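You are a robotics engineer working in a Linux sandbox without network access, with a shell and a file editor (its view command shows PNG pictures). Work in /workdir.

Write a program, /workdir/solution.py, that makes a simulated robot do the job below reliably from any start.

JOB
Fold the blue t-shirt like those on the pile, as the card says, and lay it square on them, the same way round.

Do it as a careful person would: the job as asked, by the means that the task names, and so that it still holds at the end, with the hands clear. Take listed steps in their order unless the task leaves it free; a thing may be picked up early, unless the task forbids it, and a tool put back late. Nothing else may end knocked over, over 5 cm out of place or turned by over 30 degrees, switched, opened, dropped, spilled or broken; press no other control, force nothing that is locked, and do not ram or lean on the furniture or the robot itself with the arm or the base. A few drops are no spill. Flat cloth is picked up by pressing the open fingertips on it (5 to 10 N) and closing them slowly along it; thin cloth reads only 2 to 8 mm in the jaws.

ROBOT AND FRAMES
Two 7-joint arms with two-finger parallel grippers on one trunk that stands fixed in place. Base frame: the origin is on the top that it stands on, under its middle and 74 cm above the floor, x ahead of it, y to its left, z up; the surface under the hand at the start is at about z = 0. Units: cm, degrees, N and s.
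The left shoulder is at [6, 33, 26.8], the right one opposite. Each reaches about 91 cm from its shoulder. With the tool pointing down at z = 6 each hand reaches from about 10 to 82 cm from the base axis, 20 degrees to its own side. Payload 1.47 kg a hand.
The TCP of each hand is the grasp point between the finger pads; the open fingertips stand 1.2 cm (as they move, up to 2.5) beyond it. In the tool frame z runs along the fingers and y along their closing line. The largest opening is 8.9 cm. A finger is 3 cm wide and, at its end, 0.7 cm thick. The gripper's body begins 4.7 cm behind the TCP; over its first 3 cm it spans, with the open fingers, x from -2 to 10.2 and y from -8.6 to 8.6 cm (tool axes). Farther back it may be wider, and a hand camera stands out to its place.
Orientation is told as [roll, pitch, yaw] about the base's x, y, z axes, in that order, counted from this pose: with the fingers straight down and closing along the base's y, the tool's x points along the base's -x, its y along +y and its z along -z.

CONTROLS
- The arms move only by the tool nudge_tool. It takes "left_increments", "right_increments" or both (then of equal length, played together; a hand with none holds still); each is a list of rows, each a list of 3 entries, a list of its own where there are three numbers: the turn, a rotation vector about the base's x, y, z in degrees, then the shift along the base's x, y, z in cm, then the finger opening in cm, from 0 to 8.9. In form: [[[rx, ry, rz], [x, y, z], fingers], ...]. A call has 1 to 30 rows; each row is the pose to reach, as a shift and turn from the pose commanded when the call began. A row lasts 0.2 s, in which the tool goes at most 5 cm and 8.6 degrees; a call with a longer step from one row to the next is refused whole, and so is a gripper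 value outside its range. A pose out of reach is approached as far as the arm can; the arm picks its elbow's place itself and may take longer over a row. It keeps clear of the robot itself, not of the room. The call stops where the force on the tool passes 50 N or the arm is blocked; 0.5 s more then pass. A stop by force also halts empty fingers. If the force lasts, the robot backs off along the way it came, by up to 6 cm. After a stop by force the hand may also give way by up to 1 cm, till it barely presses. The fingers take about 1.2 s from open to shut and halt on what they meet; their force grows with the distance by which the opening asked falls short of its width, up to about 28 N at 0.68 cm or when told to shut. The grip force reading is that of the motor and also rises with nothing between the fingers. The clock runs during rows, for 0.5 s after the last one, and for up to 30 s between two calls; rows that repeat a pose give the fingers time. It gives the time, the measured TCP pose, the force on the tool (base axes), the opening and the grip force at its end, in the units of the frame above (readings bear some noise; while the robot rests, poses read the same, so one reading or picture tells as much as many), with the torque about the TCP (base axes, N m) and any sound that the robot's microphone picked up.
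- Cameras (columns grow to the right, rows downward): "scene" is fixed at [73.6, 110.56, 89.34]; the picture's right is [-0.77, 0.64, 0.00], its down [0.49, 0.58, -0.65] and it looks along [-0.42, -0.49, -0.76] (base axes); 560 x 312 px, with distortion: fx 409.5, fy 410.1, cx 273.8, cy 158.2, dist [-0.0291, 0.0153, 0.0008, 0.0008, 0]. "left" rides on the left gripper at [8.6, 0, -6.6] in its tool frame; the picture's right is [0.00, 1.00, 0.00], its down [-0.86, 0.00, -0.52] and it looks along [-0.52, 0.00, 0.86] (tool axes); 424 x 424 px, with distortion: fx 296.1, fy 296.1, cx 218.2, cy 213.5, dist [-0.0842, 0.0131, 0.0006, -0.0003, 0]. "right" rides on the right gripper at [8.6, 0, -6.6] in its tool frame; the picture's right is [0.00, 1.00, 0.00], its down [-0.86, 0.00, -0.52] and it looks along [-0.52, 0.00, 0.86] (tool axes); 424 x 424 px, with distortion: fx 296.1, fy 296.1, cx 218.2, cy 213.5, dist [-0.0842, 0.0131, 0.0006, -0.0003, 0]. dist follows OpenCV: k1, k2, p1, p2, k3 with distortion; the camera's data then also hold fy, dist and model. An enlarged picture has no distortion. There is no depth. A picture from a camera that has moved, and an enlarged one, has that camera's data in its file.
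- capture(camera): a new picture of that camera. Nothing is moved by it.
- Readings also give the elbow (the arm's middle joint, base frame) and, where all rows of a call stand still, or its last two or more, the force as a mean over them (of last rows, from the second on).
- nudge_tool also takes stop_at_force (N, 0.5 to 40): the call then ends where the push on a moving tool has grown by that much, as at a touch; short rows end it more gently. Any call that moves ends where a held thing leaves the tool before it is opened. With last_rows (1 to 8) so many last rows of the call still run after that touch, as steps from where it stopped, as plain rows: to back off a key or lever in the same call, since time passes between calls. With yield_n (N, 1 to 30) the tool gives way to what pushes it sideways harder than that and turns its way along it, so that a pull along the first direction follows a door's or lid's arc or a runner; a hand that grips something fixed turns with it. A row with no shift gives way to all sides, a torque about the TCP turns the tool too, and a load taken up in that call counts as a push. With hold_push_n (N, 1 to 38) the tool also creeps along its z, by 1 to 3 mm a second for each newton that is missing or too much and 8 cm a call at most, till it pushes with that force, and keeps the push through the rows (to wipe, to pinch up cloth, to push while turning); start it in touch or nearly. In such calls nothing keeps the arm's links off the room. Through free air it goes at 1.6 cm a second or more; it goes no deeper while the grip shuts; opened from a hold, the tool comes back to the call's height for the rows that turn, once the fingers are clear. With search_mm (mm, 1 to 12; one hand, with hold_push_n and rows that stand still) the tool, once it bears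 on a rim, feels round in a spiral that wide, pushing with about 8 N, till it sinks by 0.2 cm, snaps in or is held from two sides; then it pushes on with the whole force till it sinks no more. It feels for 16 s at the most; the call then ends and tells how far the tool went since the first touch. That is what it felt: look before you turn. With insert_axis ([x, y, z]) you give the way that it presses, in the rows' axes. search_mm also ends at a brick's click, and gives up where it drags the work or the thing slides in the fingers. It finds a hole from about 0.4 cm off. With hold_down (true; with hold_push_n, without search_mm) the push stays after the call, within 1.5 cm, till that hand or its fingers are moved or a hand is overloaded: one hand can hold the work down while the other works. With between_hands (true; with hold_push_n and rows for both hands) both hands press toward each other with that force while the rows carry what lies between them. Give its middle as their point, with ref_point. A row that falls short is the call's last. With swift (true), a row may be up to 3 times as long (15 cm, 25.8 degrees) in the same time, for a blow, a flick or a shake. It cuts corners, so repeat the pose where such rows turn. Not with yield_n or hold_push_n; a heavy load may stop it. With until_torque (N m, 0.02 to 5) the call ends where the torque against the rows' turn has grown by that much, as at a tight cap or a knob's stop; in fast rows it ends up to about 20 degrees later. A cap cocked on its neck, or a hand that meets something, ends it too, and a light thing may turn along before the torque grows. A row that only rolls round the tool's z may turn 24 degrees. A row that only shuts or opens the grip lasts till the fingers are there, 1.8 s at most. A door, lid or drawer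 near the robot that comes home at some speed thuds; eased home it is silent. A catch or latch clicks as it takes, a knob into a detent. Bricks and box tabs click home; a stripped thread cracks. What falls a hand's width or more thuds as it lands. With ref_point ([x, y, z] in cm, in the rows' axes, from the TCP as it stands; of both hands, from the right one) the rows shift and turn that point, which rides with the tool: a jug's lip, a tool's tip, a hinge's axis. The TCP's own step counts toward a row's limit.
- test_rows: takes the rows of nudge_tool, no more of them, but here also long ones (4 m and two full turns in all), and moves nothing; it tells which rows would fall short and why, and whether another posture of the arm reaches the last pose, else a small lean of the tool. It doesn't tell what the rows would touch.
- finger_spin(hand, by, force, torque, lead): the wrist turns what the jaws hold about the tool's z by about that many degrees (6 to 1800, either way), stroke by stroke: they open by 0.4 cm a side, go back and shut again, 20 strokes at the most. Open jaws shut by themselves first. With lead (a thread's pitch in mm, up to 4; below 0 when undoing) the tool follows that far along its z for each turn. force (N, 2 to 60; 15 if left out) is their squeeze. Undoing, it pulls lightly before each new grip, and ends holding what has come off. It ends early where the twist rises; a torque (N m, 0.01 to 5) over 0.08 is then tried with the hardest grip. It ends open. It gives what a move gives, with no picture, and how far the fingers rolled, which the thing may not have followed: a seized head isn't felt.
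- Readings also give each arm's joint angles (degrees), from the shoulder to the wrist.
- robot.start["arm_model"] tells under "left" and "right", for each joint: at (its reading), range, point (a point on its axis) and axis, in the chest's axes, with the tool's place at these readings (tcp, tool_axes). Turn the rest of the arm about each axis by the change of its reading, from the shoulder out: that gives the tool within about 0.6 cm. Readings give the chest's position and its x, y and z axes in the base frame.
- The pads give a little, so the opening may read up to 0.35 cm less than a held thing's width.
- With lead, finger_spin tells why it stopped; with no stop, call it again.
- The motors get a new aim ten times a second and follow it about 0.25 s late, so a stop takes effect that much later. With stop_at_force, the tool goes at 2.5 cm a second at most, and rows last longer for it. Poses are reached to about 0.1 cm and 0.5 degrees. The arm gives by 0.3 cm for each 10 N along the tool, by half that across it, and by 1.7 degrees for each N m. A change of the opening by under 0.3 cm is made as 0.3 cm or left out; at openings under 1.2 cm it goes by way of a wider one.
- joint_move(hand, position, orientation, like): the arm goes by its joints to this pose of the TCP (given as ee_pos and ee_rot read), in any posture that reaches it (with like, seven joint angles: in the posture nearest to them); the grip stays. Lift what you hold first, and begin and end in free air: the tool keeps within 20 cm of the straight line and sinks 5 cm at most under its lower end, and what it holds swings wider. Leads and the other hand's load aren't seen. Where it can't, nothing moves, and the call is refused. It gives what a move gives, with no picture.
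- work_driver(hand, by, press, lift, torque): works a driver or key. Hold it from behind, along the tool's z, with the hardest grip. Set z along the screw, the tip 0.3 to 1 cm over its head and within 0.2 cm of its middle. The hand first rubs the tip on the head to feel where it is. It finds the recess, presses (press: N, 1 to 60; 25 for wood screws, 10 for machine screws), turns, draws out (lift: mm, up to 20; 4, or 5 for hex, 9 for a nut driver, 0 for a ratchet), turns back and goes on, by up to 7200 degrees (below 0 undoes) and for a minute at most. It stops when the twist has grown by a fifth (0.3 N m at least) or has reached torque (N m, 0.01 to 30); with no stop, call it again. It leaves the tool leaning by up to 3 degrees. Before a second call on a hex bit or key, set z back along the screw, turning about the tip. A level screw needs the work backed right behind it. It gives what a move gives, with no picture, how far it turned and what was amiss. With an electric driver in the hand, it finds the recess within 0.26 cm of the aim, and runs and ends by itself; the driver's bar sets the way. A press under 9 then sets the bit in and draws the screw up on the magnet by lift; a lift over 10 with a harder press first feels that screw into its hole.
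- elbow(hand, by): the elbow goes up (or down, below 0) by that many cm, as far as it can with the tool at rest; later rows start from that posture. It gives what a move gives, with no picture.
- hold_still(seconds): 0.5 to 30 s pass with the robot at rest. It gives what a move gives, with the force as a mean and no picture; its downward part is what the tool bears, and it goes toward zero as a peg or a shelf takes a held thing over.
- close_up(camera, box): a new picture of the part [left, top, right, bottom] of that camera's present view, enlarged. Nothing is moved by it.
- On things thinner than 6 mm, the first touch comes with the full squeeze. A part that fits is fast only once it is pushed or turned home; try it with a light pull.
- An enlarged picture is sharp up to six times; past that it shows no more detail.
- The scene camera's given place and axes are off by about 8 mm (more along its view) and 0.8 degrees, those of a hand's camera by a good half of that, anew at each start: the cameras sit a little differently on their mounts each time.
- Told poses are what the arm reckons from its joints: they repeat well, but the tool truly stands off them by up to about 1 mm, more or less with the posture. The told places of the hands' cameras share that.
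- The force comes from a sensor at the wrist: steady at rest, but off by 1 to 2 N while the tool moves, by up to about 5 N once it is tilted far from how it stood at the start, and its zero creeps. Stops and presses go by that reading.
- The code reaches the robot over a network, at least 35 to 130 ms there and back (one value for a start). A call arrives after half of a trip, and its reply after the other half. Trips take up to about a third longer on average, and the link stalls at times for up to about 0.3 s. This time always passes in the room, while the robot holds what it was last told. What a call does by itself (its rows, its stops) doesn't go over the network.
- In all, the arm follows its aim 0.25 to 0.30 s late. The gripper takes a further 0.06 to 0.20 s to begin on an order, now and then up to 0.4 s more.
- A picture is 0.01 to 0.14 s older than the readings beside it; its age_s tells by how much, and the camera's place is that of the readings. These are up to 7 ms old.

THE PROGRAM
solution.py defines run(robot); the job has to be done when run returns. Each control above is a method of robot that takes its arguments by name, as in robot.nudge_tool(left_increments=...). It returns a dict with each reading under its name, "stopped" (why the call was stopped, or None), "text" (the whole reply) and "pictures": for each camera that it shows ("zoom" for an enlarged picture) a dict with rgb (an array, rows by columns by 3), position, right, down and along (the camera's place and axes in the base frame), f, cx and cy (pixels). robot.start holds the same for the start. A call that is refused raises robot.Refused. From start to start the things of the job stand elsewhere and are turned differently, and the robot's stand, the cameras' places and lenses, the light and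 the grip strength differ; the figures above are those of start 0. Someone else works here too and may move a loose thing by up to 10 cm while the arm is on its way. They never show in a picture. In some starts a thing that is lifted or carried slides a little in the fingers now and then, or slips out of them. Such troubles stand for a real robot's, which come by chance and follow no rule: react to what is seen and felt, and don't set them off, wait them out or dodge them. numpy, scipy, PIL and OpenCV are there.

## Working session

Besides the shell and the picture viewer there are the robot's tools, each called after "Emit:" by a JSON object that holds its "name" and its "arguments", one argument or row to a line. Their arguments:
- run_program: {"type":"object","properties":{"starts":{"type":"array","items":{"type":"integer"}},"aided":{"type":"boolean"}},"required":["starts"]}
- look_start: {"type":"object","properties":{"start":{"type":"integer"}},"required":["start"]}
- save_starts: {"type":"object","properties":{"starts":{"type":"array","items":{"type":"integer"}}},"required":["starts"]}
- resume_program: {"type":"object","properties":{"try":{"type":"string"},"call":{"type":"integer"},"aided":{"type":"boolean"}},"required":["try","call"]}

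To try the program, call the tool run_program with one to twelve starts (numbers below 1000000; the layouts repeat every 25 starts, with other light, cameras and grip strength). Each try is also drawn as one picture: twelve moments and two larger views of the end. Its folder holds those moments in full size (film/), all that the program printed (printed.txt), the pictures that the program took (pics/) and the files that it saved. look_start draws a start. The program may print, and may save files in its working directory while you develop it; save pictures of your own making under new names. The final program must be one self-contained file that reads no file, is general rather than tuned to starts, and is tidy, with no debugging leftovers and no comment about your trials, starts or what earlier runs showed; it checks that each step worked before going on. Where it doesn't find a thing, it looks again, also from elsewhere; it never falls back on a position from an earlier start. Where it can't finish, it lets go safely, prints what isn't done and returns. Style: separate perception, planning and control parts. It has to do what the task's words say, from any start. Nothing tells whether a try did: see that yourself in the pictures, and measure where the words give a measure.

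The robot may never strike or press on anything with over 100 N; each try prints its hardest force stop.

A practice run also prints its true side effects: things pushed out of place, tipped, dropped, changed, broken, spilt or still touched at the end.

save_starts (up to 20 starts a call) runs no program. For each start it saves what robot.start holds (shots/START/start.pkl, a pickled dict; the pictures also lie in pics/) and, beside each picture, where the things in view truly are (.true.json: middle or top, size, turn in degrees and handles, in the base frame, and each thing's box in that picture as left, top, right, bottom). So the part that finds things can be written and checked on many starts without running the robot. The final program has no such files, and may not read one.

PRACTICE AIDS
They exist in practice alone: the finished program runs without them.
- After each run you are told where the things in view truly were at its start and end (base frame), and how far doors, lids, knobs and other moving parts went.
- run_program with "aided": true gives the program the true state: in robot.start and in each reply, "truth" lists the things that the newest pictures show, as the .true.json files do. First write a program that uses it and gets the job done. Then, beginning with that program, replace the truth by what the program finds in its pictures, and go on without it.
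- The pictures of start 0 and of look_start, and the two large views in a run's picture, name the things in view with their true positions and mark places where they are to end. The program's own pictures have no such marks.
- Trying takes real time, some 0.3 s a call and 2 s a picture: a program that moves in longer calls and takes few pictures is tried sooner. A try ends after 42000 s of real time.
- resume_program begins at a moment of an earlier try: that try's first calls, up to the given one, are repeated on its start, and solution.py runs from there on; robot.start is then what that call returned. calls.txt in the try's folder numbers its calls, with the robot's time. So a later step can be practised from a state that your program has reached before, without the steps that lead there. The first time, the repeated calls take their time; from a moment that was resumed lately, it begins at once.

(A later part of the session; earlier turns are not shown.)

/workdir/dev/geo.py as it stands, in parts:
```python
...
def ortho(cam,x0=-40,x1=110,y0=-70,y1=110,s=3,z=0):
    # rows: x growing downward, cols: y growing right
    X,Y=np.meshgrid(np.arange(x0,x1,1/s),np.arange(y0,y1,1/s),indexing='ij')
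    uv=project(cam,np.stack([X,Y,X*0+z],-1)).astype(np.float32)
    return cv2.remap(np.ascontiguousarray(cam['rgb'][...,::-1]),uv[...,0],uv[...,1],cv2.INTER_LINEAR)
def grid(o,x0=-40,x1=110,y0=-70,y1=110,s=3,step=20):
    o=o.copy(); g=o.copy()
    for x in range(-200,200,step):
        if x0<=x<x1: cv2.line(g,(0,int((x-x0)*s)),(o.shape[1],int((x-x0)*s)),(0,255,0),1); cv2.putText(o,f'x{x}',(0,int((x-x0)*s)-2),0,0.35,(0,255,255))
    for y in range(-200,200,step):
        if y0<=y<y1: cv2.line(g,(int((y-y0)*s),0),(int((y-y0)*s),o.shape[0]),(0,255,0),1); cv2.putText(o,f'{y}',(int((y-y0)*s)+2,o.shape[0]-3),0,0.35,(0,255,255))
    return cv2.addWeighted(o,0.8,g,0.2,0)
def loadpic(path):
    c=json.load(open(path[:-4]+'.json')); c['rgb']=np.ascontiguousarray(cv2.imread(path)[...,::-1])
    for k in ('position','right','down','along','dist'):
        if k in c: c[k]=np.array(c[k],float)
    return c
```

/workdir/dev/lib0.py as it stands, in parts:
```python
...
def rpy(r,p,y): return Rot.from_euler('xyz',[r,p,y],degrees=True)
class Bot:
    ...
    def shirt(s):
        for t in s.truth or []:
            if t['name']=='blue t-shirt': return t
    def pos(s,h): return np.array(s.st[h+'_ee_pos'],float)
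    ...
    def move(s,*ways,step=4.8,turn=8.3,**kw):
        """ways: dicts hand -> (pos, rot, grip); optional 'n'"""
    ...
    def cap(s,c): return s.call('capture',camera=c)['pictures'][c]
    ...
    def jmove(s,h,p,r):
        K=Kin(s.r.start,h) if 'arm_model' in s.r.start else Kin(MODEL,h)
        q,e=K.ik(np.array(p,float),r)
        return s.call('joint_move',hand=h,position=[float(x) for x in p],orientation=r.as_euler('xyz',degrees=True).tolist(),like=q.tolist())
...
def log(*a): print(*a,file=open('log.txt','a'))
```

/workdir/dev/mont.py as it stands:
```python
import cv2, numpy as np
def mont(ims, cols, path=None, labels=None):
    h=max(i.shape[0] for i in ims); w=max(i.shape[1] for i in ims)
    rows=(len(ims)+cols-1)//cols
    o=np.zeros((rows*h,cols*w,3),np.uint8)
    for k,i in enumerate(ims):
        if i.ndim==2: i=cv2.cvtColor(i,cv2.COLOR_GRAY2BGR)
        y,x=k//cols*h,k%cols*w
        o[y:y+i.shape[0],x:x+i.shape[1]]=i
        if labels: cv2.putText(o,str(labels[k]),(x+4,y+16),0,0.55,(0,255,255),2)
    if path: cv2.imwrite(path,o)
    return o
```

Emit:
{"name": "run_program", "arguments": {
  "starts": [0,3,4,5,10,11,19,23],
  "aided": true
}}

```text
start 0: the program ran to its end; ended at 7 s after 5 calls; force stops 0; side effects: none; picture: runs/005_start0/film.png
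truly, at the start (base frame, cm): blue t-shirt middle [33.4, 38.8, 4.3], its own corners (two of the hem, then the upper outer ends) [[37.2, 39.0, 0.3], [40.5, 34.8, 0.2], [27.5, 32.5, 0.1], [27.4, 50.9, 0.1]], the middle of its top edge [33.6, 39.3, 0.9], 13% lying open; folded blue t-shirt middle [39.8, 71.0, 2.9], turned 85.0 degrees; folded blue t-shirt middle [38.2, 72.4, 0.9], turned 83.0 degrees
truly, at the end (base frame, cm): blue t-shirt middle [33.4, 38.8, 4.3], its own corners (two of the hem, then the upper outer ends) [[37.2, 39.0, 0.3], [40.5, 34.8, 0.2], [27.5, 32.5, 0.1], [27.4, 50.9, 0.1]], the middle of its top edge [33.6, 39.3, 0.9], 13% lying open

start 3: the program ran to its end; ended at 7 s after 5 calls; force stops 0; side effects: none; picture: runs/005_start3/film.png
truly, at the start (base frame, cm): blue t-shirt middle [40.8, 15.6, 4.3], its own corners (two of the hem, then the upper outer ends) [[44.0, 13.6, 0.3], [44.2, 8.2, 0.2], [32.2, 14.0, 0.1], [43.0, 28.9, 0.1]], the middle of its top edge [41.3, 15.9, 0.9], 13% lying open; folding card middle [52.9, 70.4, 10.7], turned 44.0 degrees
truly, at the end (base frame, cm): blue t-shirt middle [40.8, 15.6, 4.3], its own corners (two of the hem, then the upper outer ends) [[44.0, 13.6, 0.3], [44.2, 8.2, 0.2], [32.2, 14.0, 0.1], [43.0, 28.9, 0.1]], the middle of its top edge [41.3, 15.9, 0.9], 13% lying open

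start 4: the program ran to its end; ended at 7 s after 5 calls; force stops 0; side effects: none; picture: runs/005_start4/film.png
truly, at the start (base frame, cm): blue t-shirt middle [40.9, 22.6, 4.3], its own corners (two of the hem, then the upper outer ends) [[44.3, 21.0, 0.3], [45.1, 15.7, 0.2], [32.6, 19.9, 0.1], [41.4, 36.0, 0.1]], the middle of its top edge [41.3, 22.9, 0.9], 13% lying open; folding card middle [47.7, 75.1, 10.7], turned 56.0 degrees
truly, at the end (base frame, cm): blue t-shirt middle [40.9, 22.6, 4.3], its own corners (two of the hem, then the upper outer ends) [[44.3, 21.0, 0.3], [45.1, 15.7, 0.2], [32.6, 19.9, 0.1], [41.4, 36.0, 0.1]], the middle of its top edge [41.3, 22.9, 0.9], 13% lying open

start 5: the program ran to its end; ended at 7 s after 5 calls; force stops 0; side effects: none; picture: runs/005_start5/film.png
truly, at the start (base frame, cm): blue t-shirt middle [22.1, 2.1, 4.3], its own corners (two of the hem, then the upper outer ends) [[25.5, 0.5, 0.3], [26.4, -4.8, 0.2], [13.8, -0.5, 0.1], [22.7, 15.6, 0.1]], the middle of its top edge [22.6, 2.5, 0.9], 13% lying open; folded blue t-shirt middle [53.7, 28.6, 2.9], turned 43.0 degrees; folded blue t-shirt middle [53.3, 30.6, 0.9], turned 40.0 degrees; folding card middle [31.1, 53.6, 10.7], turned 48.0 degrees
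truly, at the end (base frame, cm): blue t-shirt middle [22.1, 2.1, 4.3], its own corners (two of the hem, then the upper outer ends) [[25.5, 0.5, 0.3], [26.4, -4.8, 0.2], [13.8, -0.5, 0.1], [22.7, 15.6, 0.1]], the middle of its top edge [22.6, 2.5, 0.9], 13% lying open

start 10: the program ran to its end; ended at 7 s after 5 calls; force stops 0; side effects: none; picture: runs/005_start10/film.png
truly, at the start (base frame, cm): blue t-shirt middle [23.8, 4.9, 4.3], its own corners (two of the hem, then the upper outer ends) [[26.2, 2.0, 0.3], [24.8, -3.2, 0.2], [15.1, 5.9, 0.1], [29.9, 16.9, 0.1]], the middle of its top edge [24.3, 5.0, 0.9], 13% lying open; folded blue t-shirt middle [51.8, 23.5, 2.9], turned 46.0 degrees; folded blue t-shirt middle [51.0, 25.2, 0.9], turned 43.0 degrees; folding card middle [33.1, 51.6, 10.7], turned 50.0 degrees
truly, at the end (base frame, cm): blue t-shirt middle [23.8, 4.9, 4.3], its own corners (two of the hem, then the upper outer ends) [[26.2, 2.0, 0.3], [24.8, -3.2, 0.2], [15.1, 5.9, 0.1], [29.9, 16.9, 0.1]], the middle of its top edge [24.3, 5.0, 0.9], 13% lying open

start 11: the program ran to its end; ended at 7 s after 5 calls; force stops 0; side effects: none; picture: runs/005_start11/film.png
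truly, at the start (base frame, cm): blue t-shirt middle [31.3, 28.4, 4.3], its own corners (two of the hem, then the upper outer ends) [[35.0, 29.0, 0.3], [38.7, 25.1, 0.2], [25.9, 21.5, 0.1], [24.2, 39.8, 0.1]], the middle of its top edge [31.4, 28.9, 0.9], 13% lying open; folded blue t-shirt middle [28.7, 64.9, 2.9], turned 90.0 degrees; folded blue t-shirt middle [27.0, 65.7, 0.9], turned 87.0 degrees
truly, at the end (base frame, cm): blue t-shirt middle [31.3, 28.4, 4.3], its own corners (two of the hem, then the upper outer ends) [[35.0, 29.0, 0.3], [38.7, 25.1, 0.2], [25.9, 21.5, 0.1], [24.2, 39.8, 0.1]], the middle of its top edge [31.4, 28.9, 0.9], 13% lying open

start 19: the program ran to its end; ended at 7 s after 5 calls; force stops 0; side effects: none; picture: runs/005_start19/film.png
truly, at the start (base frame, cm): blue t-shirt middle [36.5, 19.7, 4.3], its own corners (two of the hem, then the upper outer ends) [[39.0, 16.9, 0.3], [37.6, 11.7, 0.2], [27.9, 20.6, 0.1], [42.5, 31.8, 0.1]], the middle of its top edge [37.1, 19.9, 0.9], 13% lying open; folded blue t-shirt middle [68.3, 51.5, 2.9], turned 47.0 degrees; folded blue t-shirt middle [67.4, 53.2, 0.9], turned 44.0 degrees; folding card middle [47.3, 79.3, 10.7], turned 46.0 degrees
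truly, at the end (base frame, cm): blue t-shirt middle [36.5, 19.7, 4.3], its own corners (two of the hem, then the upper outer ends) [[39.0, 16.9, 0.3], [37.6, 11.7, 0.2], [27.9, 20.6, 0.1], [42.5, 31.8, 0.1]], the middle of its top edge [37.1, 19.9, 0.9], 13% lying open

start 23: the program ran to its end; ended at 7 s after 5 calls; force stops 0; side effects: none; picture: runs/005_start23/film.png
truly, at the start (base frame, cm): blue t-shirt middle [34.0, 16.5, 4.3], its own corners (two of the hem, then the upper outer ends) [[37.5, 17.9, 0.3], [42.0, 15.0, 0.2], [30.4, 8.5, 0.1], [24.4, 26.0, 0.1]], the middle of its top edge [34.0, 17.0, 0.9], 13% lying open; folded blue t-shirt middle [34.7, 48.0, 2.9], turned 94.0 degrees; folded blue t-shirt middle [33.0, 48.3, 0.9], turned 92.0 degrees
truly, at the end (base frame, cm): blue t-shirt middle [34.0, 16.5, 4.3], its own corners (two of the hem, then the upper outer ends) [[37.5, 17.9, 0.3], [42.0, 15.0, 0.2], [30.4, 8.5, 0.1], [24.4, 26.0, 0.1]], the middle of its top edge [34.0, 17.0, 0.9], 13% lying open
```

```bash
cd /workdir; for d in runs/*; do [ -f $d/info.json ] && python -c "
import json; i=json.load(open('$d/info.json')); print('$d',round(i['t0']%10000,1),round(i['t1']%10000,1))"; done; ls runs/*start0
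```

```text
runs/005_start0 4314.9 4320.0
runs/005_start10 4315.0 4320.2
runs/005_start11 4315.0 4320.3
runs/005_start19 4312.7 4317.7
runs/005_start23 4314.4 4319.8
runs/005_start3 4327.1 4332.1
runs/005_start4 4328.1 4332.8
runs/005_start5 4315.1 4320.3
calls.txt
film
film.png
info.json
log.txt
pics
printed.txt
solution.py
```

```bash
cd /workdir; cat runs/005_start19/log.txt; ls runs/005_start19/pics; python -c "
import sys,glob; sys.path.insert(0,'dev')
from mont import *; from geo import *
ims=[]
for i in (0,4,5,10,19,23):
    P=f'runs/005_start{i}/pics/'
    ims+=[cv2.imread(sorted(glob.glob(P+'*'+c+'.png'))[-1]) for c in('left','right')]
mont(ims,4,'v/a.png')
"
```

```text
#1 joint_move real 1.6 clock 3.0 stop None pics [] | l [42.53, 47.95, 30.02] [0.0, 0.0, 0.0] F[-0.1, 0.2, -0.2] o8.88 | r [38.01, -19.97, 55.01] [-0.2, 31.2, -145.2] F[-0.2, 0.1, 0.5] o8.88
#2 joint_move real 2.0 clock 6.8 stop None pics [] | l [45.02, 36.04, 57.95] [0.0, 31.1, 179.9] F[-0.5, 0.3, 0.2] o8.88 | r [38.01, -19.97, 55.02] [-0.1, 31.2, -145.1] F[-0.4, 0.1, 0.5] o8.88
#3 capture real 0.6 clock 6.8 stop None pics ['left']
#4 capture real 0.4 clock 6.8 stop None pics ['right']
#5 capture real 0.3 clock 6.8 stop None pics ['scene']
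000_left.json
000_left.png
000_right.json
000_right.png
000_scene.json
000_scene.png
004_left.json
004_left.png
005_right.json
005_right.png
006_scene.json
006_scene.png
```

View /workdir/v/a.png

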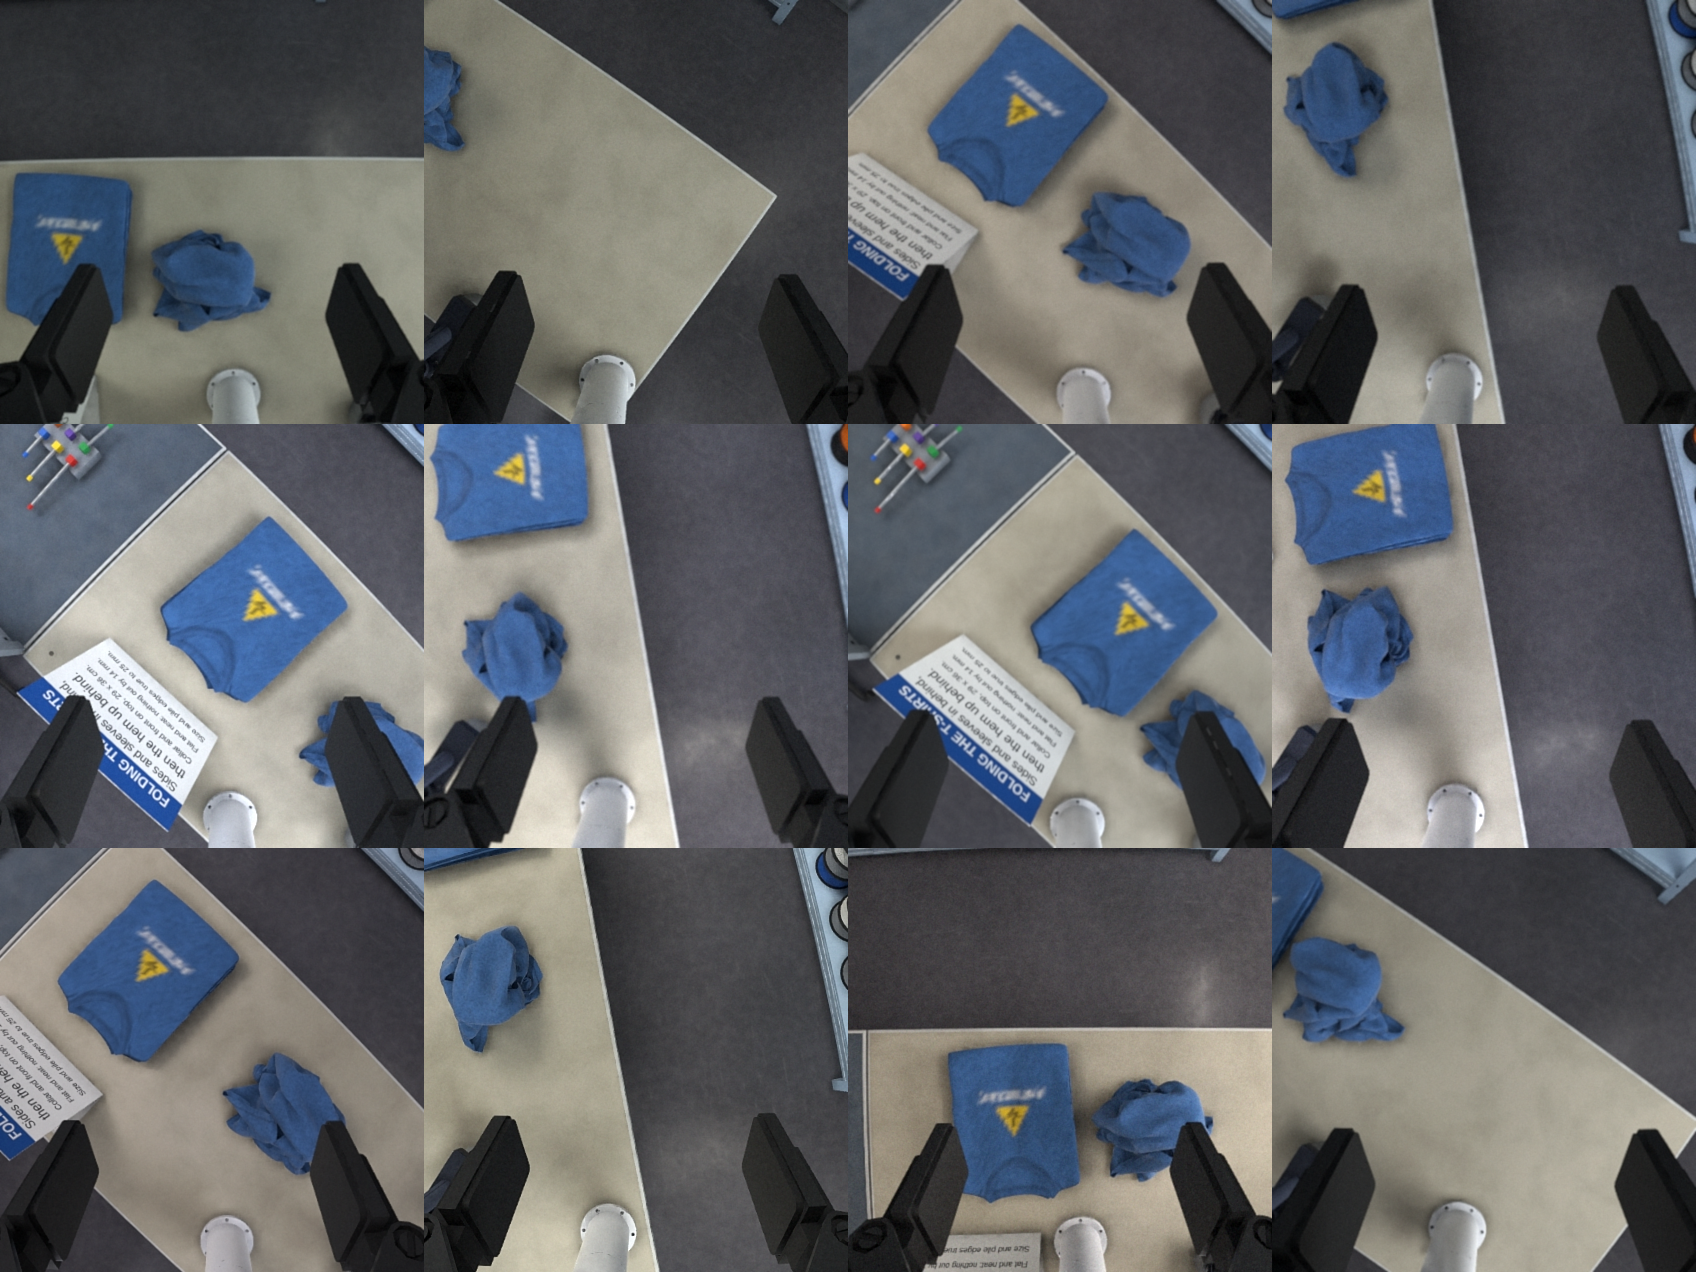

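```bash
cd /workdir; cat >> dev/lib0.py <<'E'
def heapmap(T,pts):
    a0,b0=np.array([27.2+8.9j,43.2+18j]); a,b=[complex(*T['own_corners'][i][:2]) for i in(2,3)]
    k=(b-a)/(b0-a0); k/=abs(k)
    return [np.array([z.real,z.imag]) for z in [(complex(*p)-a0)*k+a for p in pts]],np.degrees(np.angle(k))
def note(b,tag):
    T=b.shirt()
    log('TRUTH',tag,T and {k:T[k] for k in T if k not in('name','corners')})
E
cat > dev/e3.py <<'E'
def run(robot):
    b=Bot(robot); T=b.shirt()
    sid={33.4:0,31.3:11,31.5:15,34.0:23,36.5:19,40.9:4}[T['centre'][0]]
    ang,we={0:(0,61),11:(0,52),15:(0,51),23:(0,58),19:(-45,35),4:(-45,41)}[sid]
    W=np.array([np.cos(np.radians(ang)),np.sin(np.radians(ang)),0]); U=np.array([-W[1],W[0],0]); Z=np.array([0,0,1.])
    P=lambda u,w,z:u*U+w*W+z*Z
    (pl,pr),a=heapmap(T,[(42.4,16.8),(22.5,5.2)])
    b.jmove('right',[38,-15,30],rpy(0,0,200))
    b.jmove('left',[40,30,30],rpy(0,0,170))
    yl=180+ang; yr=180+ang+20
    b.move({'left':([*pl,16],rpy(0,0,yl),4),'right':([*pr,16],rpy(0,0,yr),4)},{'left':([*pl,4],None,4),'right':([*pr,4],None,4)},{'left':([*pl,2.8],None,4),'right':([*pr,2.8],None,4),'n':2})
    b.move({'left':(None,None,0),'right':(None,None,0),'n':1 if sid in(0,11,19) else 3})
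    uc=0 if ang==0 else 34
    if sid in(0,11): uc=8
    b.move({'left':([*pl,25],None,0),'right':([*pr,25],None,0)},{'left':(P(uc+29,30,52),rpy(0,10,yl),0),'right':(P(uc-29,30,52),rpy(0,0,yr),0)})
    b.cap('scene'); note(b,'lift')
    wo=we+8
    b.move({'left':(P(uc+29,wo,42),rpy(0,40 if ang else 20,180+ang*0.4),0),'right':(P(uc-29,wo,42),rpy(0,20 if not ang else 0,yr),0)},{'left':(P(uc+29,wo,10),None,0),'right':(P(uc-29,wo,10),None,0)})
    b.cap('scene'); note(b,'out')
    b.move({'left':(P(uc+42,wo,10),None,0),'right':(P(uc-42,wo,10),None,0),'step':1},stop_at_force=2.5)
    b.cap('scene'); b.cap('left'); b.cap('right'); note(b,'taut')
    l,r=b.pos('left')-U*.5,b.pos('right')+U*.5
    b.move({'left':(l+Z*35,None,0),'right':(r+Z*35,None,0)})
    b.cap('scene'); note(b,'up')
    w1=26 if not ang else 12
    b.move({'left':(l,None,0),'right':(r,None,0)},{'left':(l+W*(w1-wo)-Z*3,rpy(0,0,yl),0),'right':(r+W*(w1-wo)-Z*3,rpy(0,0,yr),0)})
    b.cap('scene'); note(b,'laid')
    b.move({'left':(None,None,6),'right':(None,None,6)})
    b.move({'left':(b.pos('left')+Z*15,None,8.9),'right':(b.pos('right')+Z*25,None,8.9)},{'left':(P(uc,we-28,58),rpy(0,31,180+ang),8.9)})
    b.cap('scene'); b.cap('left'); note(b,'end')
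E
cat dev/lib0.py dev/e3.py > solution.py
```

```text
(no output)
```

Emit:
{"name": "run_program", "arguments": {
  "starts": [0,4,11,15,19,23],
  "aided": true
}}

```text
start 0: the program ran to its end; ended at 38 s after 20 calls; force stops 0; side effects: none; picture: runs/006_start0/film.png
truly, at the start (base frame, cm): blue t-shirt middle [33.4, 38.8, 4.3], its own corners (two of the hem, then the upper outer ends) [[37.2, 39.0, 0.3], [40.5, 34.8, 0.2], [27.5, 32.5, 0.1], [27.4, 50.9, 0.1]], the middle of its top edge [33.6, 39.3, 0.9], 13% lying open; folded blue t-shirt middle [39.8, 71.0, 2.9], turned 85.0 degrees; folded blue t-shirt middle [38.2, 72.4, 0.9], turned 83.0 degrees
truly, at the end (base frame, cm): blue t-shirt middle [39.7, 5.2, 0.0], its own corners (two of the hem, then the upper outer ends) [[64.2, 19.6, -13.3], [63.9, -25.1, -0.9], [32.9, -23.3, 0.1], [24.6, 40.4, 0.1]], the middle of its top edge [40.8, 10.7, 0.2], 61% lying open

start 4: the program ran to its end; ended at 39 s after 20 calls; force stops 0; side effects: esd tee on the floor; picture: runs/006_start4/film.png
truly, at the start (base frame, cm): blue t-shirt middle [40.9, 22.6, 4.3], its own corners (two of the hem, then the upper outer ends) [[44.3, 21.0, 0.3], [45.1, 15.7, 0.2], [32.6, 19.9, 0.1], [41.4, 36.0, 0.1]], the middle of its top edge [41.3, 22.9, 0.9], 13% lying open; folding card middle [47.7, 75.1, 10.7], turned 56.0 degrees
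truly, at the end (base frame, cm): blue t-shirt middle [72.0, 18.6, -71.0], its own corners (two of the hem, then the upper outer ends) [[78.2, 19.3, -73.8], [70.2, 18.2, -73.9], [72.7, 28.2, -73.9], [81.6, 8.3, -73.7]], the middle of its top edge [85.6, 19.8, -72.4], 16% lying open

start 11: the program ran to its end; ended at 37 s after 20 calls; force stops 0; side effects: none; picture: runs/006_start11/film.png
truly, at the start (base frame, cm): blue t-shirt middle [31.3, 28.4, 4.3], its own corners (two of the hem, then the upper outer ends) [[35.0, 29.0, 0.3], [38.7, 25.1, 0.2], [25.9, 21.5, 0.1], [24.2, 39.8, 0.1]], the middle of its top edge [31.4, 28.9, 0.9], 13% lying open; folded blue t-shirt middle [28.7, 64.9, 2.9], turned 90.0 degrees; folded blue t-shirt middle [27.0, 65.7, 0.9], turned 87.0 degrees
truly, at the end (base frame, cm): blue t-shirt middle [40.0, 3.5, -2.2], its own corners (two of the hem, then the upper outer ends) [[54.8, 19.5, -23.1], [52.6, -22.2, -16.3], [38.7, -23.9, 0.1], [24.7, 38.1, 0.2]], the middle of its top edge [43.0, 8.6, 0.2], 42% lying open

start 15: the program ran to its end; ended at 39 s after 20 calls; force stops 0; side effects: none; picture: runs/006_start15/film.png
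truly, at the start (base frame, cm): blue t-shirt middle [31.5, 22.6, 4.3], its own corners (two of the hem, then the upper outer ends) [[35.2, 22.5, 0.3], [38.2, 18.1, 0.2], [25.1, 16.6, 0.1], [26.3, 35.0, 0.1]], the middle of its top edge [31.7, 23.1, 0.9], 13% lying open; folded blue t-shirt middle [27.6, 55.9, 2.9], turned 89.0 degrees; folded blue t-shirt middle [25.9, 56.8, 0.9], turned 87.0 degrees
truly, at the end (base frame, cm): blue t-shirt middle [39.0, -5.5, -1.9], its own corners (two of the hem, then the upper outer ends) [[54.7, 12.1, -21.9], [53.3, -30.7, -15.8], [37.3, -33.5, 0.1], [23.6, 29.1, 0.1]], the middle of its top edge [42.3, -0.3, 0.2], 43% lying open

start 19: the program ran to its end; ended at 35 s after 20 calls; force stops 0; side effects: none; picture: runs/006_start19/film.png
truly, at the start (base frame, cm): blue t-shirt middle [36.5, 19.7, 4.3], its own corners (two of the hem, then the upper outer ends) [[39.0, 16.9, 0.3], [37.6, 11.7, 0.2], [27.9, 20.6, 0.1], [42.5, 31.8, 0.1]], the middle of its top edge [37.1, 19.9, 0.9], 13% lying open; folded blue t-shirt middle [68.3, 51.5, 2.9], turned 47.0 degrees; folded blue t-shirt middle [67.4, 53.2, 0.9], turned 44.0 degrees; folding card middle [47.3, 79.3, 10.7], turned 46.0 degrees
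truly, at the end (base frame, cm): blue t-shirt middle [37.1, 2.3, -2.0], its own corners (two of the hem, then the upper outer ends) [[60.8, 3.9, -21.4], [29.1, -25.1, -16.8], [15.3, -17.4, 0.1], [51.6, 38.5, 0.3]], the middle of its top edge [44.0, 2.9, 0.2], 42% lying open

start 23: the program ran to its end; ended at 41 s after 20 calls; force stops 0; side effects: none; picture: runs/006_start23/film.png
truly, at the start (base frame, cm): blue t-shirt middle [34.0, 16.5, 4.3], its own corners (two of the hem, then the upper outer ends) [[37.5, 17.9, 0.3], [42.0, 15.0, 0.2], [30.4, 8.5, 0.1], [24.4, 26.0, 0.1]], the middle of its top edge [34.0, 17.0, 0.9], 13% lying open; folded blue t-shirt middle [34.7, 48.0, 2.9], turned 94.0 degrees; folded blue t-shirt middle [33.0, 48.3, 0.9], turned 92.0 degrees
truly, at the end (base frame, cm): blue t-shirt middle [39.4, -4.7, -0.8], its own corners (two of the hem, then the upper outer ends) [[59.4, 13.3, -16.2], [58.6, -30.8, -9.8], [37.5, -33.9, 1.1], [23.2, 31.1, 0.1]], the middle of its top edge [42.0, 1.4, 0.2], 52% lying open
```

```bash
cd /workdir; cat runs/006_start0/log.txt | grep -v capture| cut -c1-330
```

```text
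#1 joint_move real 1.6 clock 3.5 stop None pics [] | l [43.2, 47.31, 30.63] [0.0, 0.0, 0.0] F[0.3, 0.0, 0.1] o8.88 | r [37.91, -15.02, 30.02] [0.0, 0.2, -160.1] F[0.1, -0.1, -0.3] o8.88
#2 joint_move real 1.9 clock 7.3 stop None pics [] | l [39.98, 30.01, 30.03] [-0.1, 0.1, 170.2] F[-0.2, 0.1, 0.0] o8.88 | r [37.92, -15.0, 30.02] [0.0, 0.1, -160.0] F[0.1, -0.3, -0.2] o8.88
#3 nudge_tool real 13.3 clock 10.9 stop None pics [] | l [28.07, 49.67, 2.83] [0.1, -0.2, 179.9] F[-0.2, 0.0, 1.4] o4.05 | r [28.47, 26.89, 3.26] [-0.4, 0.3, -160.1] F[-0.5, -0.4, 6.6] o4.05
#4 nudge_tool real 41.4 clock 13.2 stop None pics [] | l [28.09, 49.67, 2.81] [0.1, -0.2, 179.9] F[0.3, 0.1, 2.1] o0.25 | r [28.49, 26.84, 3.13] [-0.2, 0.2, -159.7] F[-0.5, 0.2, 5.0] o0.15
#5 nudge_tool real 44.7 clock 17.3 stop None pics [] | l [29.94, 36.9, 51.92] [0.3, 10.0, 179.8] F[0.0, -1.2, -1.0] o0.25 | r [29.98, -21.3, 51.58] [0.1, -0.2, -160.3] F[0.2, 0.8, -0.7] o0.15
TRUTH lift {'centre': [30.9, 3.7, 32.1], 'top_z': 51.0, 'own_corners': [[33.4, 19.6, 0.2], [30.0, -21.3, 6.9], [28.9, -24.3, 35.6], [29.4, 36.9, 49.3]], 'lies_open': 0.13, 'neck': [29.2, 9.9, 31.2]}
#7 nudge_tool real 38.5 clock 22.0 stop None pics [] | l [69.07, 37.06, 10.11] [-0.4, 19.9, 180.0] F[-0.2, -0.8, -0.8] o0.25 | r [68.99, -20.94, 10.05] [0.0, 19.8, -159.9] F[0.6, 0.5, -0.2] o0.15
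TRUTH out {'centre': [70.6, 4.1, -9.9], 'top_z': 9.6, 'own_corners': [[73.3, 22.0, -43.4], [69.2, -22.1, -35.1], [68.6, -24.1, -6.2], [69.0, 37.1, 7.4]], 'lies_open': 0.12, 'neck': [68.8, 10.6, -10.8]}
#9 nudge_tool real 24.5 clock 24.4 stop stopped in row 5 (right hand): the force on the tool changed by as much as was asked; the commanded pose now lies on the row's line, as far along as the tool got pics [] | l [69.05, 40.43, 10.04] [-0.3, 19.9, 179.9] F[0.2, -2.7, -0.6] o0.25 | r [69.01, -24.44, 10.03] [-0.1, 19.9, -159.9] F
TRUTH taut {'centre': [70.6, 3.9, -7.2], 'top_z': 9.5, 'own_corners': [[72.4, 22.9, -39.6], [69.6, -21.1, -34.2], [68.1, -24.6, -6.5], [69.0, 40.4, 7.4]], 'lies_open': 0.11, 'neck': [69.4, 9.7, -7.4]}
#13 nudge_tool real 20.4 clock 26.9 stop None pics [] | l [69.08, 39.95, 44.81] [-0.2, 19.7, 179.9] F[-0.1, -2.1, -2.3] o0.25 | r [69.05, -23.89, 44.77] [-0.1, 19.6, -159.9] F[1.0, 2.0, -0.9] o0.15
TRUTH up {'centre': [70.5, 3.9, 27.1], 'top_z': 44.3, 'own_corners': [[72.7, 22.6, -5.6], [69.7, -21.8, 0.4], [68.0, -24.6, 28.2], [69.0, 40.0, 42.2]], 'lies_open': 0.11, 'neck': [69.2, 9.8, 26.8]}
#15 nudge_tool real 41.5 clock 31.0 stop None pics [] | l [26.01, 39.96, 7.25] [0.1, 0.4, -179.8] F[-0.1, -1.9, -0.7] o0.25 | r [25.87, -24.05, 7.19] [0.1, 0.4, -160.3] F[0.4, 1.6, -0.3] o0.15
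TRUTH laid {'centre': [39.2, 2.8, 0.9], 'top_z': 6.0, 'own_corners': [[64.7, 19.4, -10.7], [64.2, -24.7, -2.6], [35.0, -26.4, 0.1], [25.1, 40.0, 4.8]], 'lies_open': 0.59, 'neck': [39.0, 8.1, 0.2]}
#17 nudge_tool real 14.8 clock 32.7 stop None pics [] | l [26.04, 40.02, 7.27] [0.1, 0.4, -179.8] F[-0.1, -0.2, -0.1] o6.05 | r [25.98, -24.03, 7.28] [0.2, 0.2, -160.3] F[0.4, 0.0, 0.1] o6.0
#18 nudge_tool real 12.0 clock 37.5 stop None pics [] | l [32.99, 7.94, 58.0] [-0.1, 30.9, -179.7] F[-0.3, -0.3, -0.4] o8.85 | r [25.96, -23.97, 32.3] [0.3, 0.2, -160.2] F[0.3, -0.3, -0.3] o8.88
TRUTH end {'centre': [39.7, 5.2, 0.0], 'top_z': 2.9, 'own_corners': [[64.2, 19.6, -13.3], [63.9, -25.1, -0.9], [32.9, -23.3, 0.1], [24.6, 40.4, 0.1]], 'lies_open': 0.61, 'neck': [40.8, 10.7, 0.2]}
```

View /workdir/runs/006_start19/film.png

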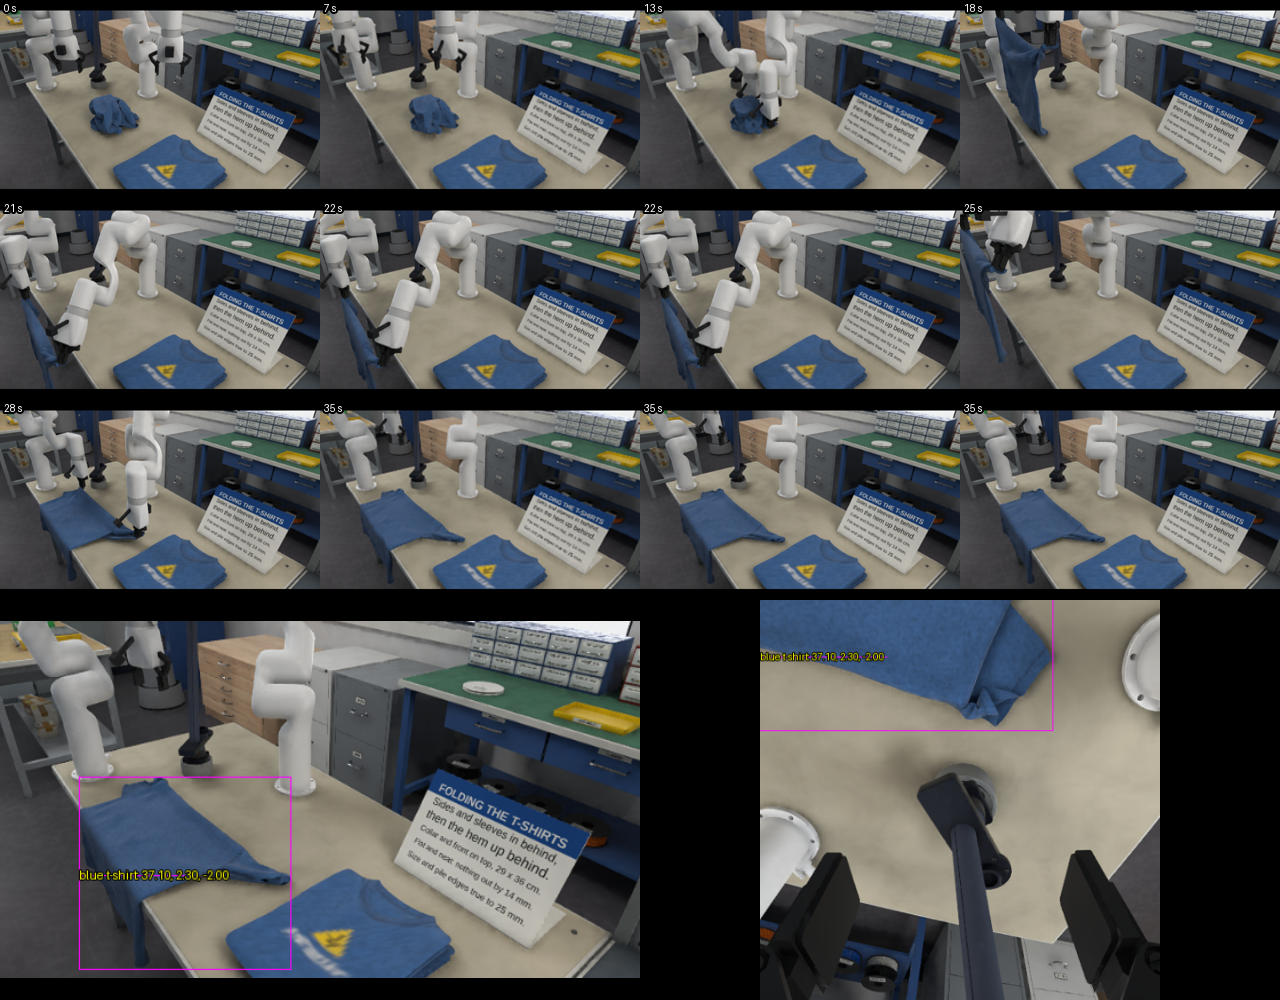

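```bash
cd /workdir; python -c "
import sys,glob; sys.path.insert(0,'dev')
from mont import *; from geo import *
ims=[]
for i in (0,23):
    P=f'runs/006_start{i}/pics/'
    k=dict(x0=10,x1=75,y0=-40,y1=50,s=8)
    ims+=[grid(ortho(loadpic(sorted(glob.glob(P+'*left.png'))[-1]),**k),**k,step=10)]
mont(ims,2,'v/a.png')
"; grep -v capture runs/006_start4/log.txt | cut -c1-250 | sed -n 3,8p;  grep -v capture runs/006_start19/log.txt | cut -c1-250 | sed -n 3,8p
```

```text
#3 nudge_tool real 13.0 clock 10.2 stop None pics [] | l [41.4, 34.61, 2.85] [0.2, 0.2, 134.9] F[-0.4, 0.1, 2.4] o4.03 | r [30.62, 14.66, 3.25] [-0.8, -0.2, 155.1] F[0.0, 1.0, 8.1] o4.03
#4 nudge_tool real 120.4 clock 17.4 stop None pics [] | l [41.41, 34.63, 2.89] [0.5, 0.1, 135.0] F[-0.4, -0.4, 2.9] o0.29 | r [30.52, 14.54, 3.13] [-0.4, -0.1, 155.1] F[-0.6, 0.3, 6.5] o0.36
#5 nudge_tool real 47.2 clock 20.9 stop None pics [] | l [62.61, 24.78, 48.38] [-0.2, 8.7, 134.8] F[-0.2, 0.2, -0.5] o0.29 | r [25.37, -14.39, 48.64] [0.2, 0.0, 155.0] F[0.3, 0.1, -0.2] o0.29
TRUTH lift {'centre': [41.5, 1.7, 27.6], 'top_z': 47.2, 'own_corners': [[50.7, 15.6, 0.2], [23.6, -16.5, 3.9], [23.4, -17.2, 33.3], [62.4, 25.1, 45.8]], 'lies_open': 0.15, 'neck': [42.1, 8.9, 25.3]}
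#7 nudge_tool real 32.6 clock 24.2 stop None pics [] | l [79.15, 9.92, 10.09] [-0.1, 40.1, 162.0] F[-1.2, -1.3, -0.5] o0.31 | r [38.2, -31.18, 10.0] [0.2, -0.1, 155.1] F[0.7, 0.7, -0.3] o0.29
TRUTH out {'centre': [57.2, -14.5, -9.3], 'top_z': 9.6, 'own_corners': [[71.3, -5.3, -42.9], [39.6, -33.1, -34.5], [35.6, -32.6, -5.7], [80.1, 9.6, 7.4]], 'lies_open': 0.13, 'neck': [59.5, -8.1, -10.0]}
#3 nudge_tool real 11.8 clock 10.5 stop None pics [] | l [41.84, 30.49, 2.86] [0.2, -0.2, 135.2] F[0.2, 0.0, 0.7] o4.05 | r [23.76, 16.57, 3.17] [-0.6, 0.2, 155.3] F[-0.2, 0.3, 6.5] o4.07
#4 nudge_tool real 46.2 clock 13.1 stop None pics [] | l [41.83, 30.47, 2.88] [0.2, -0.2, 135.1] F[0.1, -0.2, 1.2] o0.28 | r [23.75, 16.6, 3.21] [-0.7, 0.1, 155.3] F[0.4, 0.8, 6.4] o0.39
#5 nudge_tool real 61.5 clock 17.6 stop None pics [] | l [62.58, 24.32, 48.43] [-0.2, 8.7, 135.1] F[-0.5, -0.2, -0.3] o0.28 | r [24.6, -14.6, 48.86] [0.6, 0.1, 154.9] F[0.4, 0.4, -0.7] o0.37
TRUTH lift {'centre': [41.1, -0.9, 29.9], 'top_z': 47.2, 'own_corners': [[48.9, 10.4, 0.2], [22.9, -19.5, 6.9], [20.8, -14.0, 32.9], [62.4, 24.6, 45.8]], 'lies_open': 0.13, 'neck': [43.7, 4.1, 26.7]}
#7 nudge_tool real 40.8 clock 20.7 stop None pics [] | l [75.04, 14.07, 10.09] [0.2, 40.3, 161.9] F[-0.9, -0.9, 0.0] o0.28 | r [34.03, -26.9, 10.05] [0.0, -0.2, 154.9] F[1.2, 0.9, -0.6] o0.37
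TRUTH out {'centre': [53.1, -12.0, -6.6], 'top_z': 9.7, 'own_corners': [[68.0, -2.0, -38.6], [36.1, -29.0, -32.3], [30.9, -26.4, -6.2], [76.0, 13.8, 7.6]], 'lies_open': 0.12, 'neck': [55.8, -6.7, -8.5]}
```

View /workdir/v/a.png

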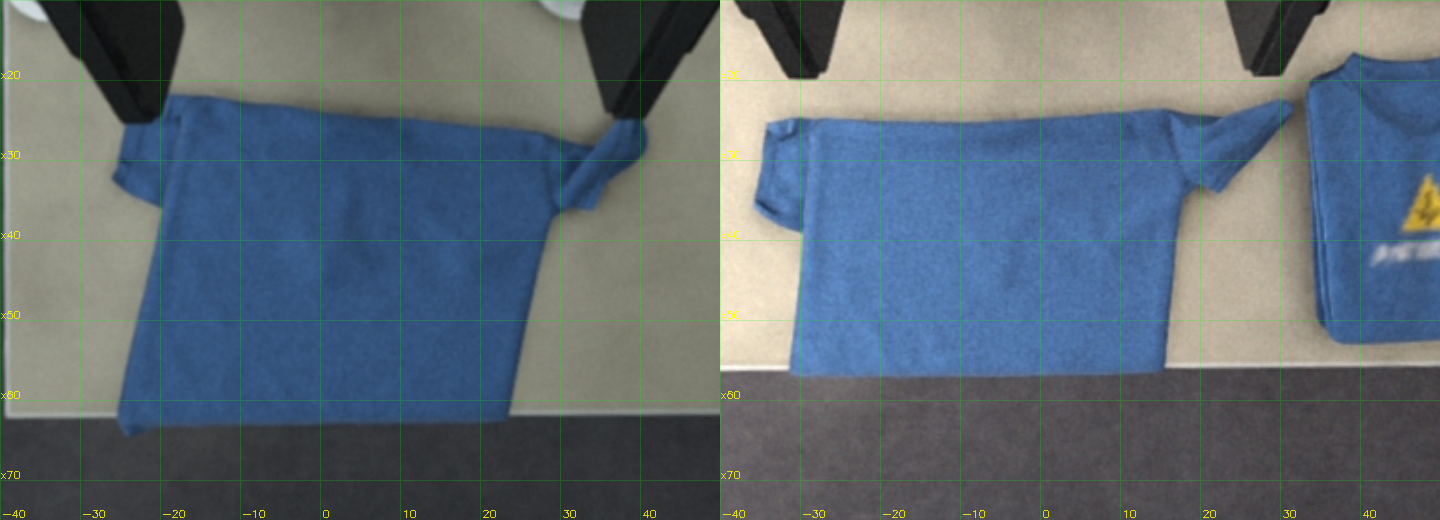

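```bash
cd /workdir; grep -v capture runs/006_start4/log.txt | cut -c1-420 | sed -n 9,20p; for i in 11 15 19 23; do grep -E 'TRUTH (taut)' runs/006_start$i/log.txt; done;  python -c "
import sys,glob; sys.path.insert(0,'dev')
from mont import *; from geo import *
ims=[cv2.imread(f) for f in sorted(glob.glob('runs/006_start0/pics/*scene.png'))[1:4]]+[cv2.imread(f) for f in sorted(glob.glob('runs/006_start4/pics/*scene.png'))[3:6]]
ims+=[cv2.resize(cv2.imread(sorted(glob.glob(f'runs/006_start0/pics/*{c}.png'))[1]),(312,312)) for c in ('left','right')]
mont(ims,3,'v/a.png')
"
```

```text
#9 nudge_tool real 22.5 clock 26.3 stop stopped in row 4 (right hand): the force on the tool changed by as much as was asked; the commanded pose now lies on the row's line, as far along as the tool got pics [] | l [80.91, 11.72, 9.65] [-0.1, 39.9, 162.0] F[-0.1, 0.4, -1.5] o0.29 | r [36.29, -32.91, 10.0] [0.2, -0.1, 155.0] F[-0.4, 0.0, 0.1] o0.07
TRUTH taut {'centre': [94.0, 24.5, -32.8], 'top_z': 7.9, 'own_corners': [[103.5, 33.2, -40.5], [116.6, 28.0, -62.8], [98.7, 39.1, -56.4], [81.6, 11.6, 6.7]], 'lies_open': 0.15, 'neck': [91.4, 30.6, -23.4]}
#13 nudge_tool real 17.2 clock 28.9 stop None pics [] | l [80.57, 11.35, 45.03] [-0.1, 40.0, 162.1] F[0.2, 0.1, -0.9] o0.29 | r [36.64, -32.6, 45.02] [0.2, -0.1, 155.0] F[-0.3, 0.1, 0.2] o0.0
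TRUTH up {'centre': [78.8, 9.6, -2.2], 'top_z': 43.0, 'own_corners': [[77.5, -1.6, -14.0], [70.4, 1.0, -37.3], [82.7, 8.9, -30.2], [81.1, 11.2, 41.8]], 'lies_open': 0.09, 'neck': [79.5, 0.0, 5.1]}
#15 nudge_tool real 30.2 clock 32.8 stop None pics [] | l [54.36, 37.5, 6.66] [0.2, 0.5, 134.7] F[1.4, -1.6, -0.4] o0.24 | r [10.48, -6.49, 6.98] [0.3, 0.2, 155.0] F[-0.4, -0.4, 0.4] o0.0
TRUTH laid {'centre': [72.4, 20.0, -19.0], 'top_z': 4.5, 'own_corners': [[82.0, 17.6, -28.8], [82.9, 9.4, -51.3], [80.6, 24.5, -44.4], [53.9, 38.1, 4.0]], 'lies_open': 0.15, 'neck': [77.1, 17.0, -9.9]}
#17 nudge_tool real 18.3 clock 34.6 stop None pics [] | l [54.44, 37.52, 6.67] [0.2, 0.0, 135.0] F[0.0, -0.2, -0.1] o5.95 | r [10.52, -6.38, 6.96] [-0.2, 0.2, 155.1] F[0.1, 0.3, 0.3] o5.95
#18 nudge_tool real 9.1 clock 38.6 stop None pics [] | l [33.18, 14.86, 57.96] [0.1, 30.7, 135.1] F[0.1, 0.0, -0.2] o8.88 | r [10.47, -6.41, 32.0] [-0.3, 0.1, 155.0] F[-0.2, 0.1, 0.5] o8.88
TRUTH end {'centre': [72.0, 18.6, -71.0], 'top_z': -64.5, 'own_corners': [[78.2, 19.3, -73.8], [70.2, 18.2, -73.9], [72.7, 28.2, -73.9], [81.6, 8.3, -73.7]], 'lies_open': 0.16, 'neck': [85.6, 19.8, -72.4]}
TRUTH taut {'centre': [62.7, 2.9, -6.4], 'top_z': 9.5, 'own_corners': [[66.1, 20.7, -37.4], [66.8, -19.8, -32.5], [60.4, -23.8, -6.9], [59.9, 38.9, 7.3]], 'lies_open': 0.12, 'neck': [60.4, 8.1, -6.7]}
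TRUTH taut {'centre': [61.9, -5.3, -5.6], 'top_z': 9.3, 'own_corners': [[63.3, 13.5, -36.6], [65.2, -28.5, -32.1], [58.4, -31.7, -5.6], [58.9, 31.1, 7.4]], 'lies_open': 0.11, 'neck': [60.6, 0.0, -7.1]}
TRUTH taut {'centre': [52.7, -12.2, -5.8], 'top_z': 9.5, 'own_corners': [[66.4, -0.8, -37.2], [34.7, -29.8, -32.1], [30.1, -27.7, -6.2], [76.8, 14.5, 7.5]], 'lies_open': 0.11, 'neck': [56.5, -7.9, -7.2]}
TRUTH taut {'centre': [67.8, -4.0, -7.2], 'top_z': 9.0, 'own_corners': [[68.9, 14.3, -39.3], [67.8, -29.3, -33.6], [66.6, -32.5, -7.1], [66.1, 33.2, 7.2]], 'lies_open': 0.11, 'neck': [66.4, 2.1, -9.1]}
```

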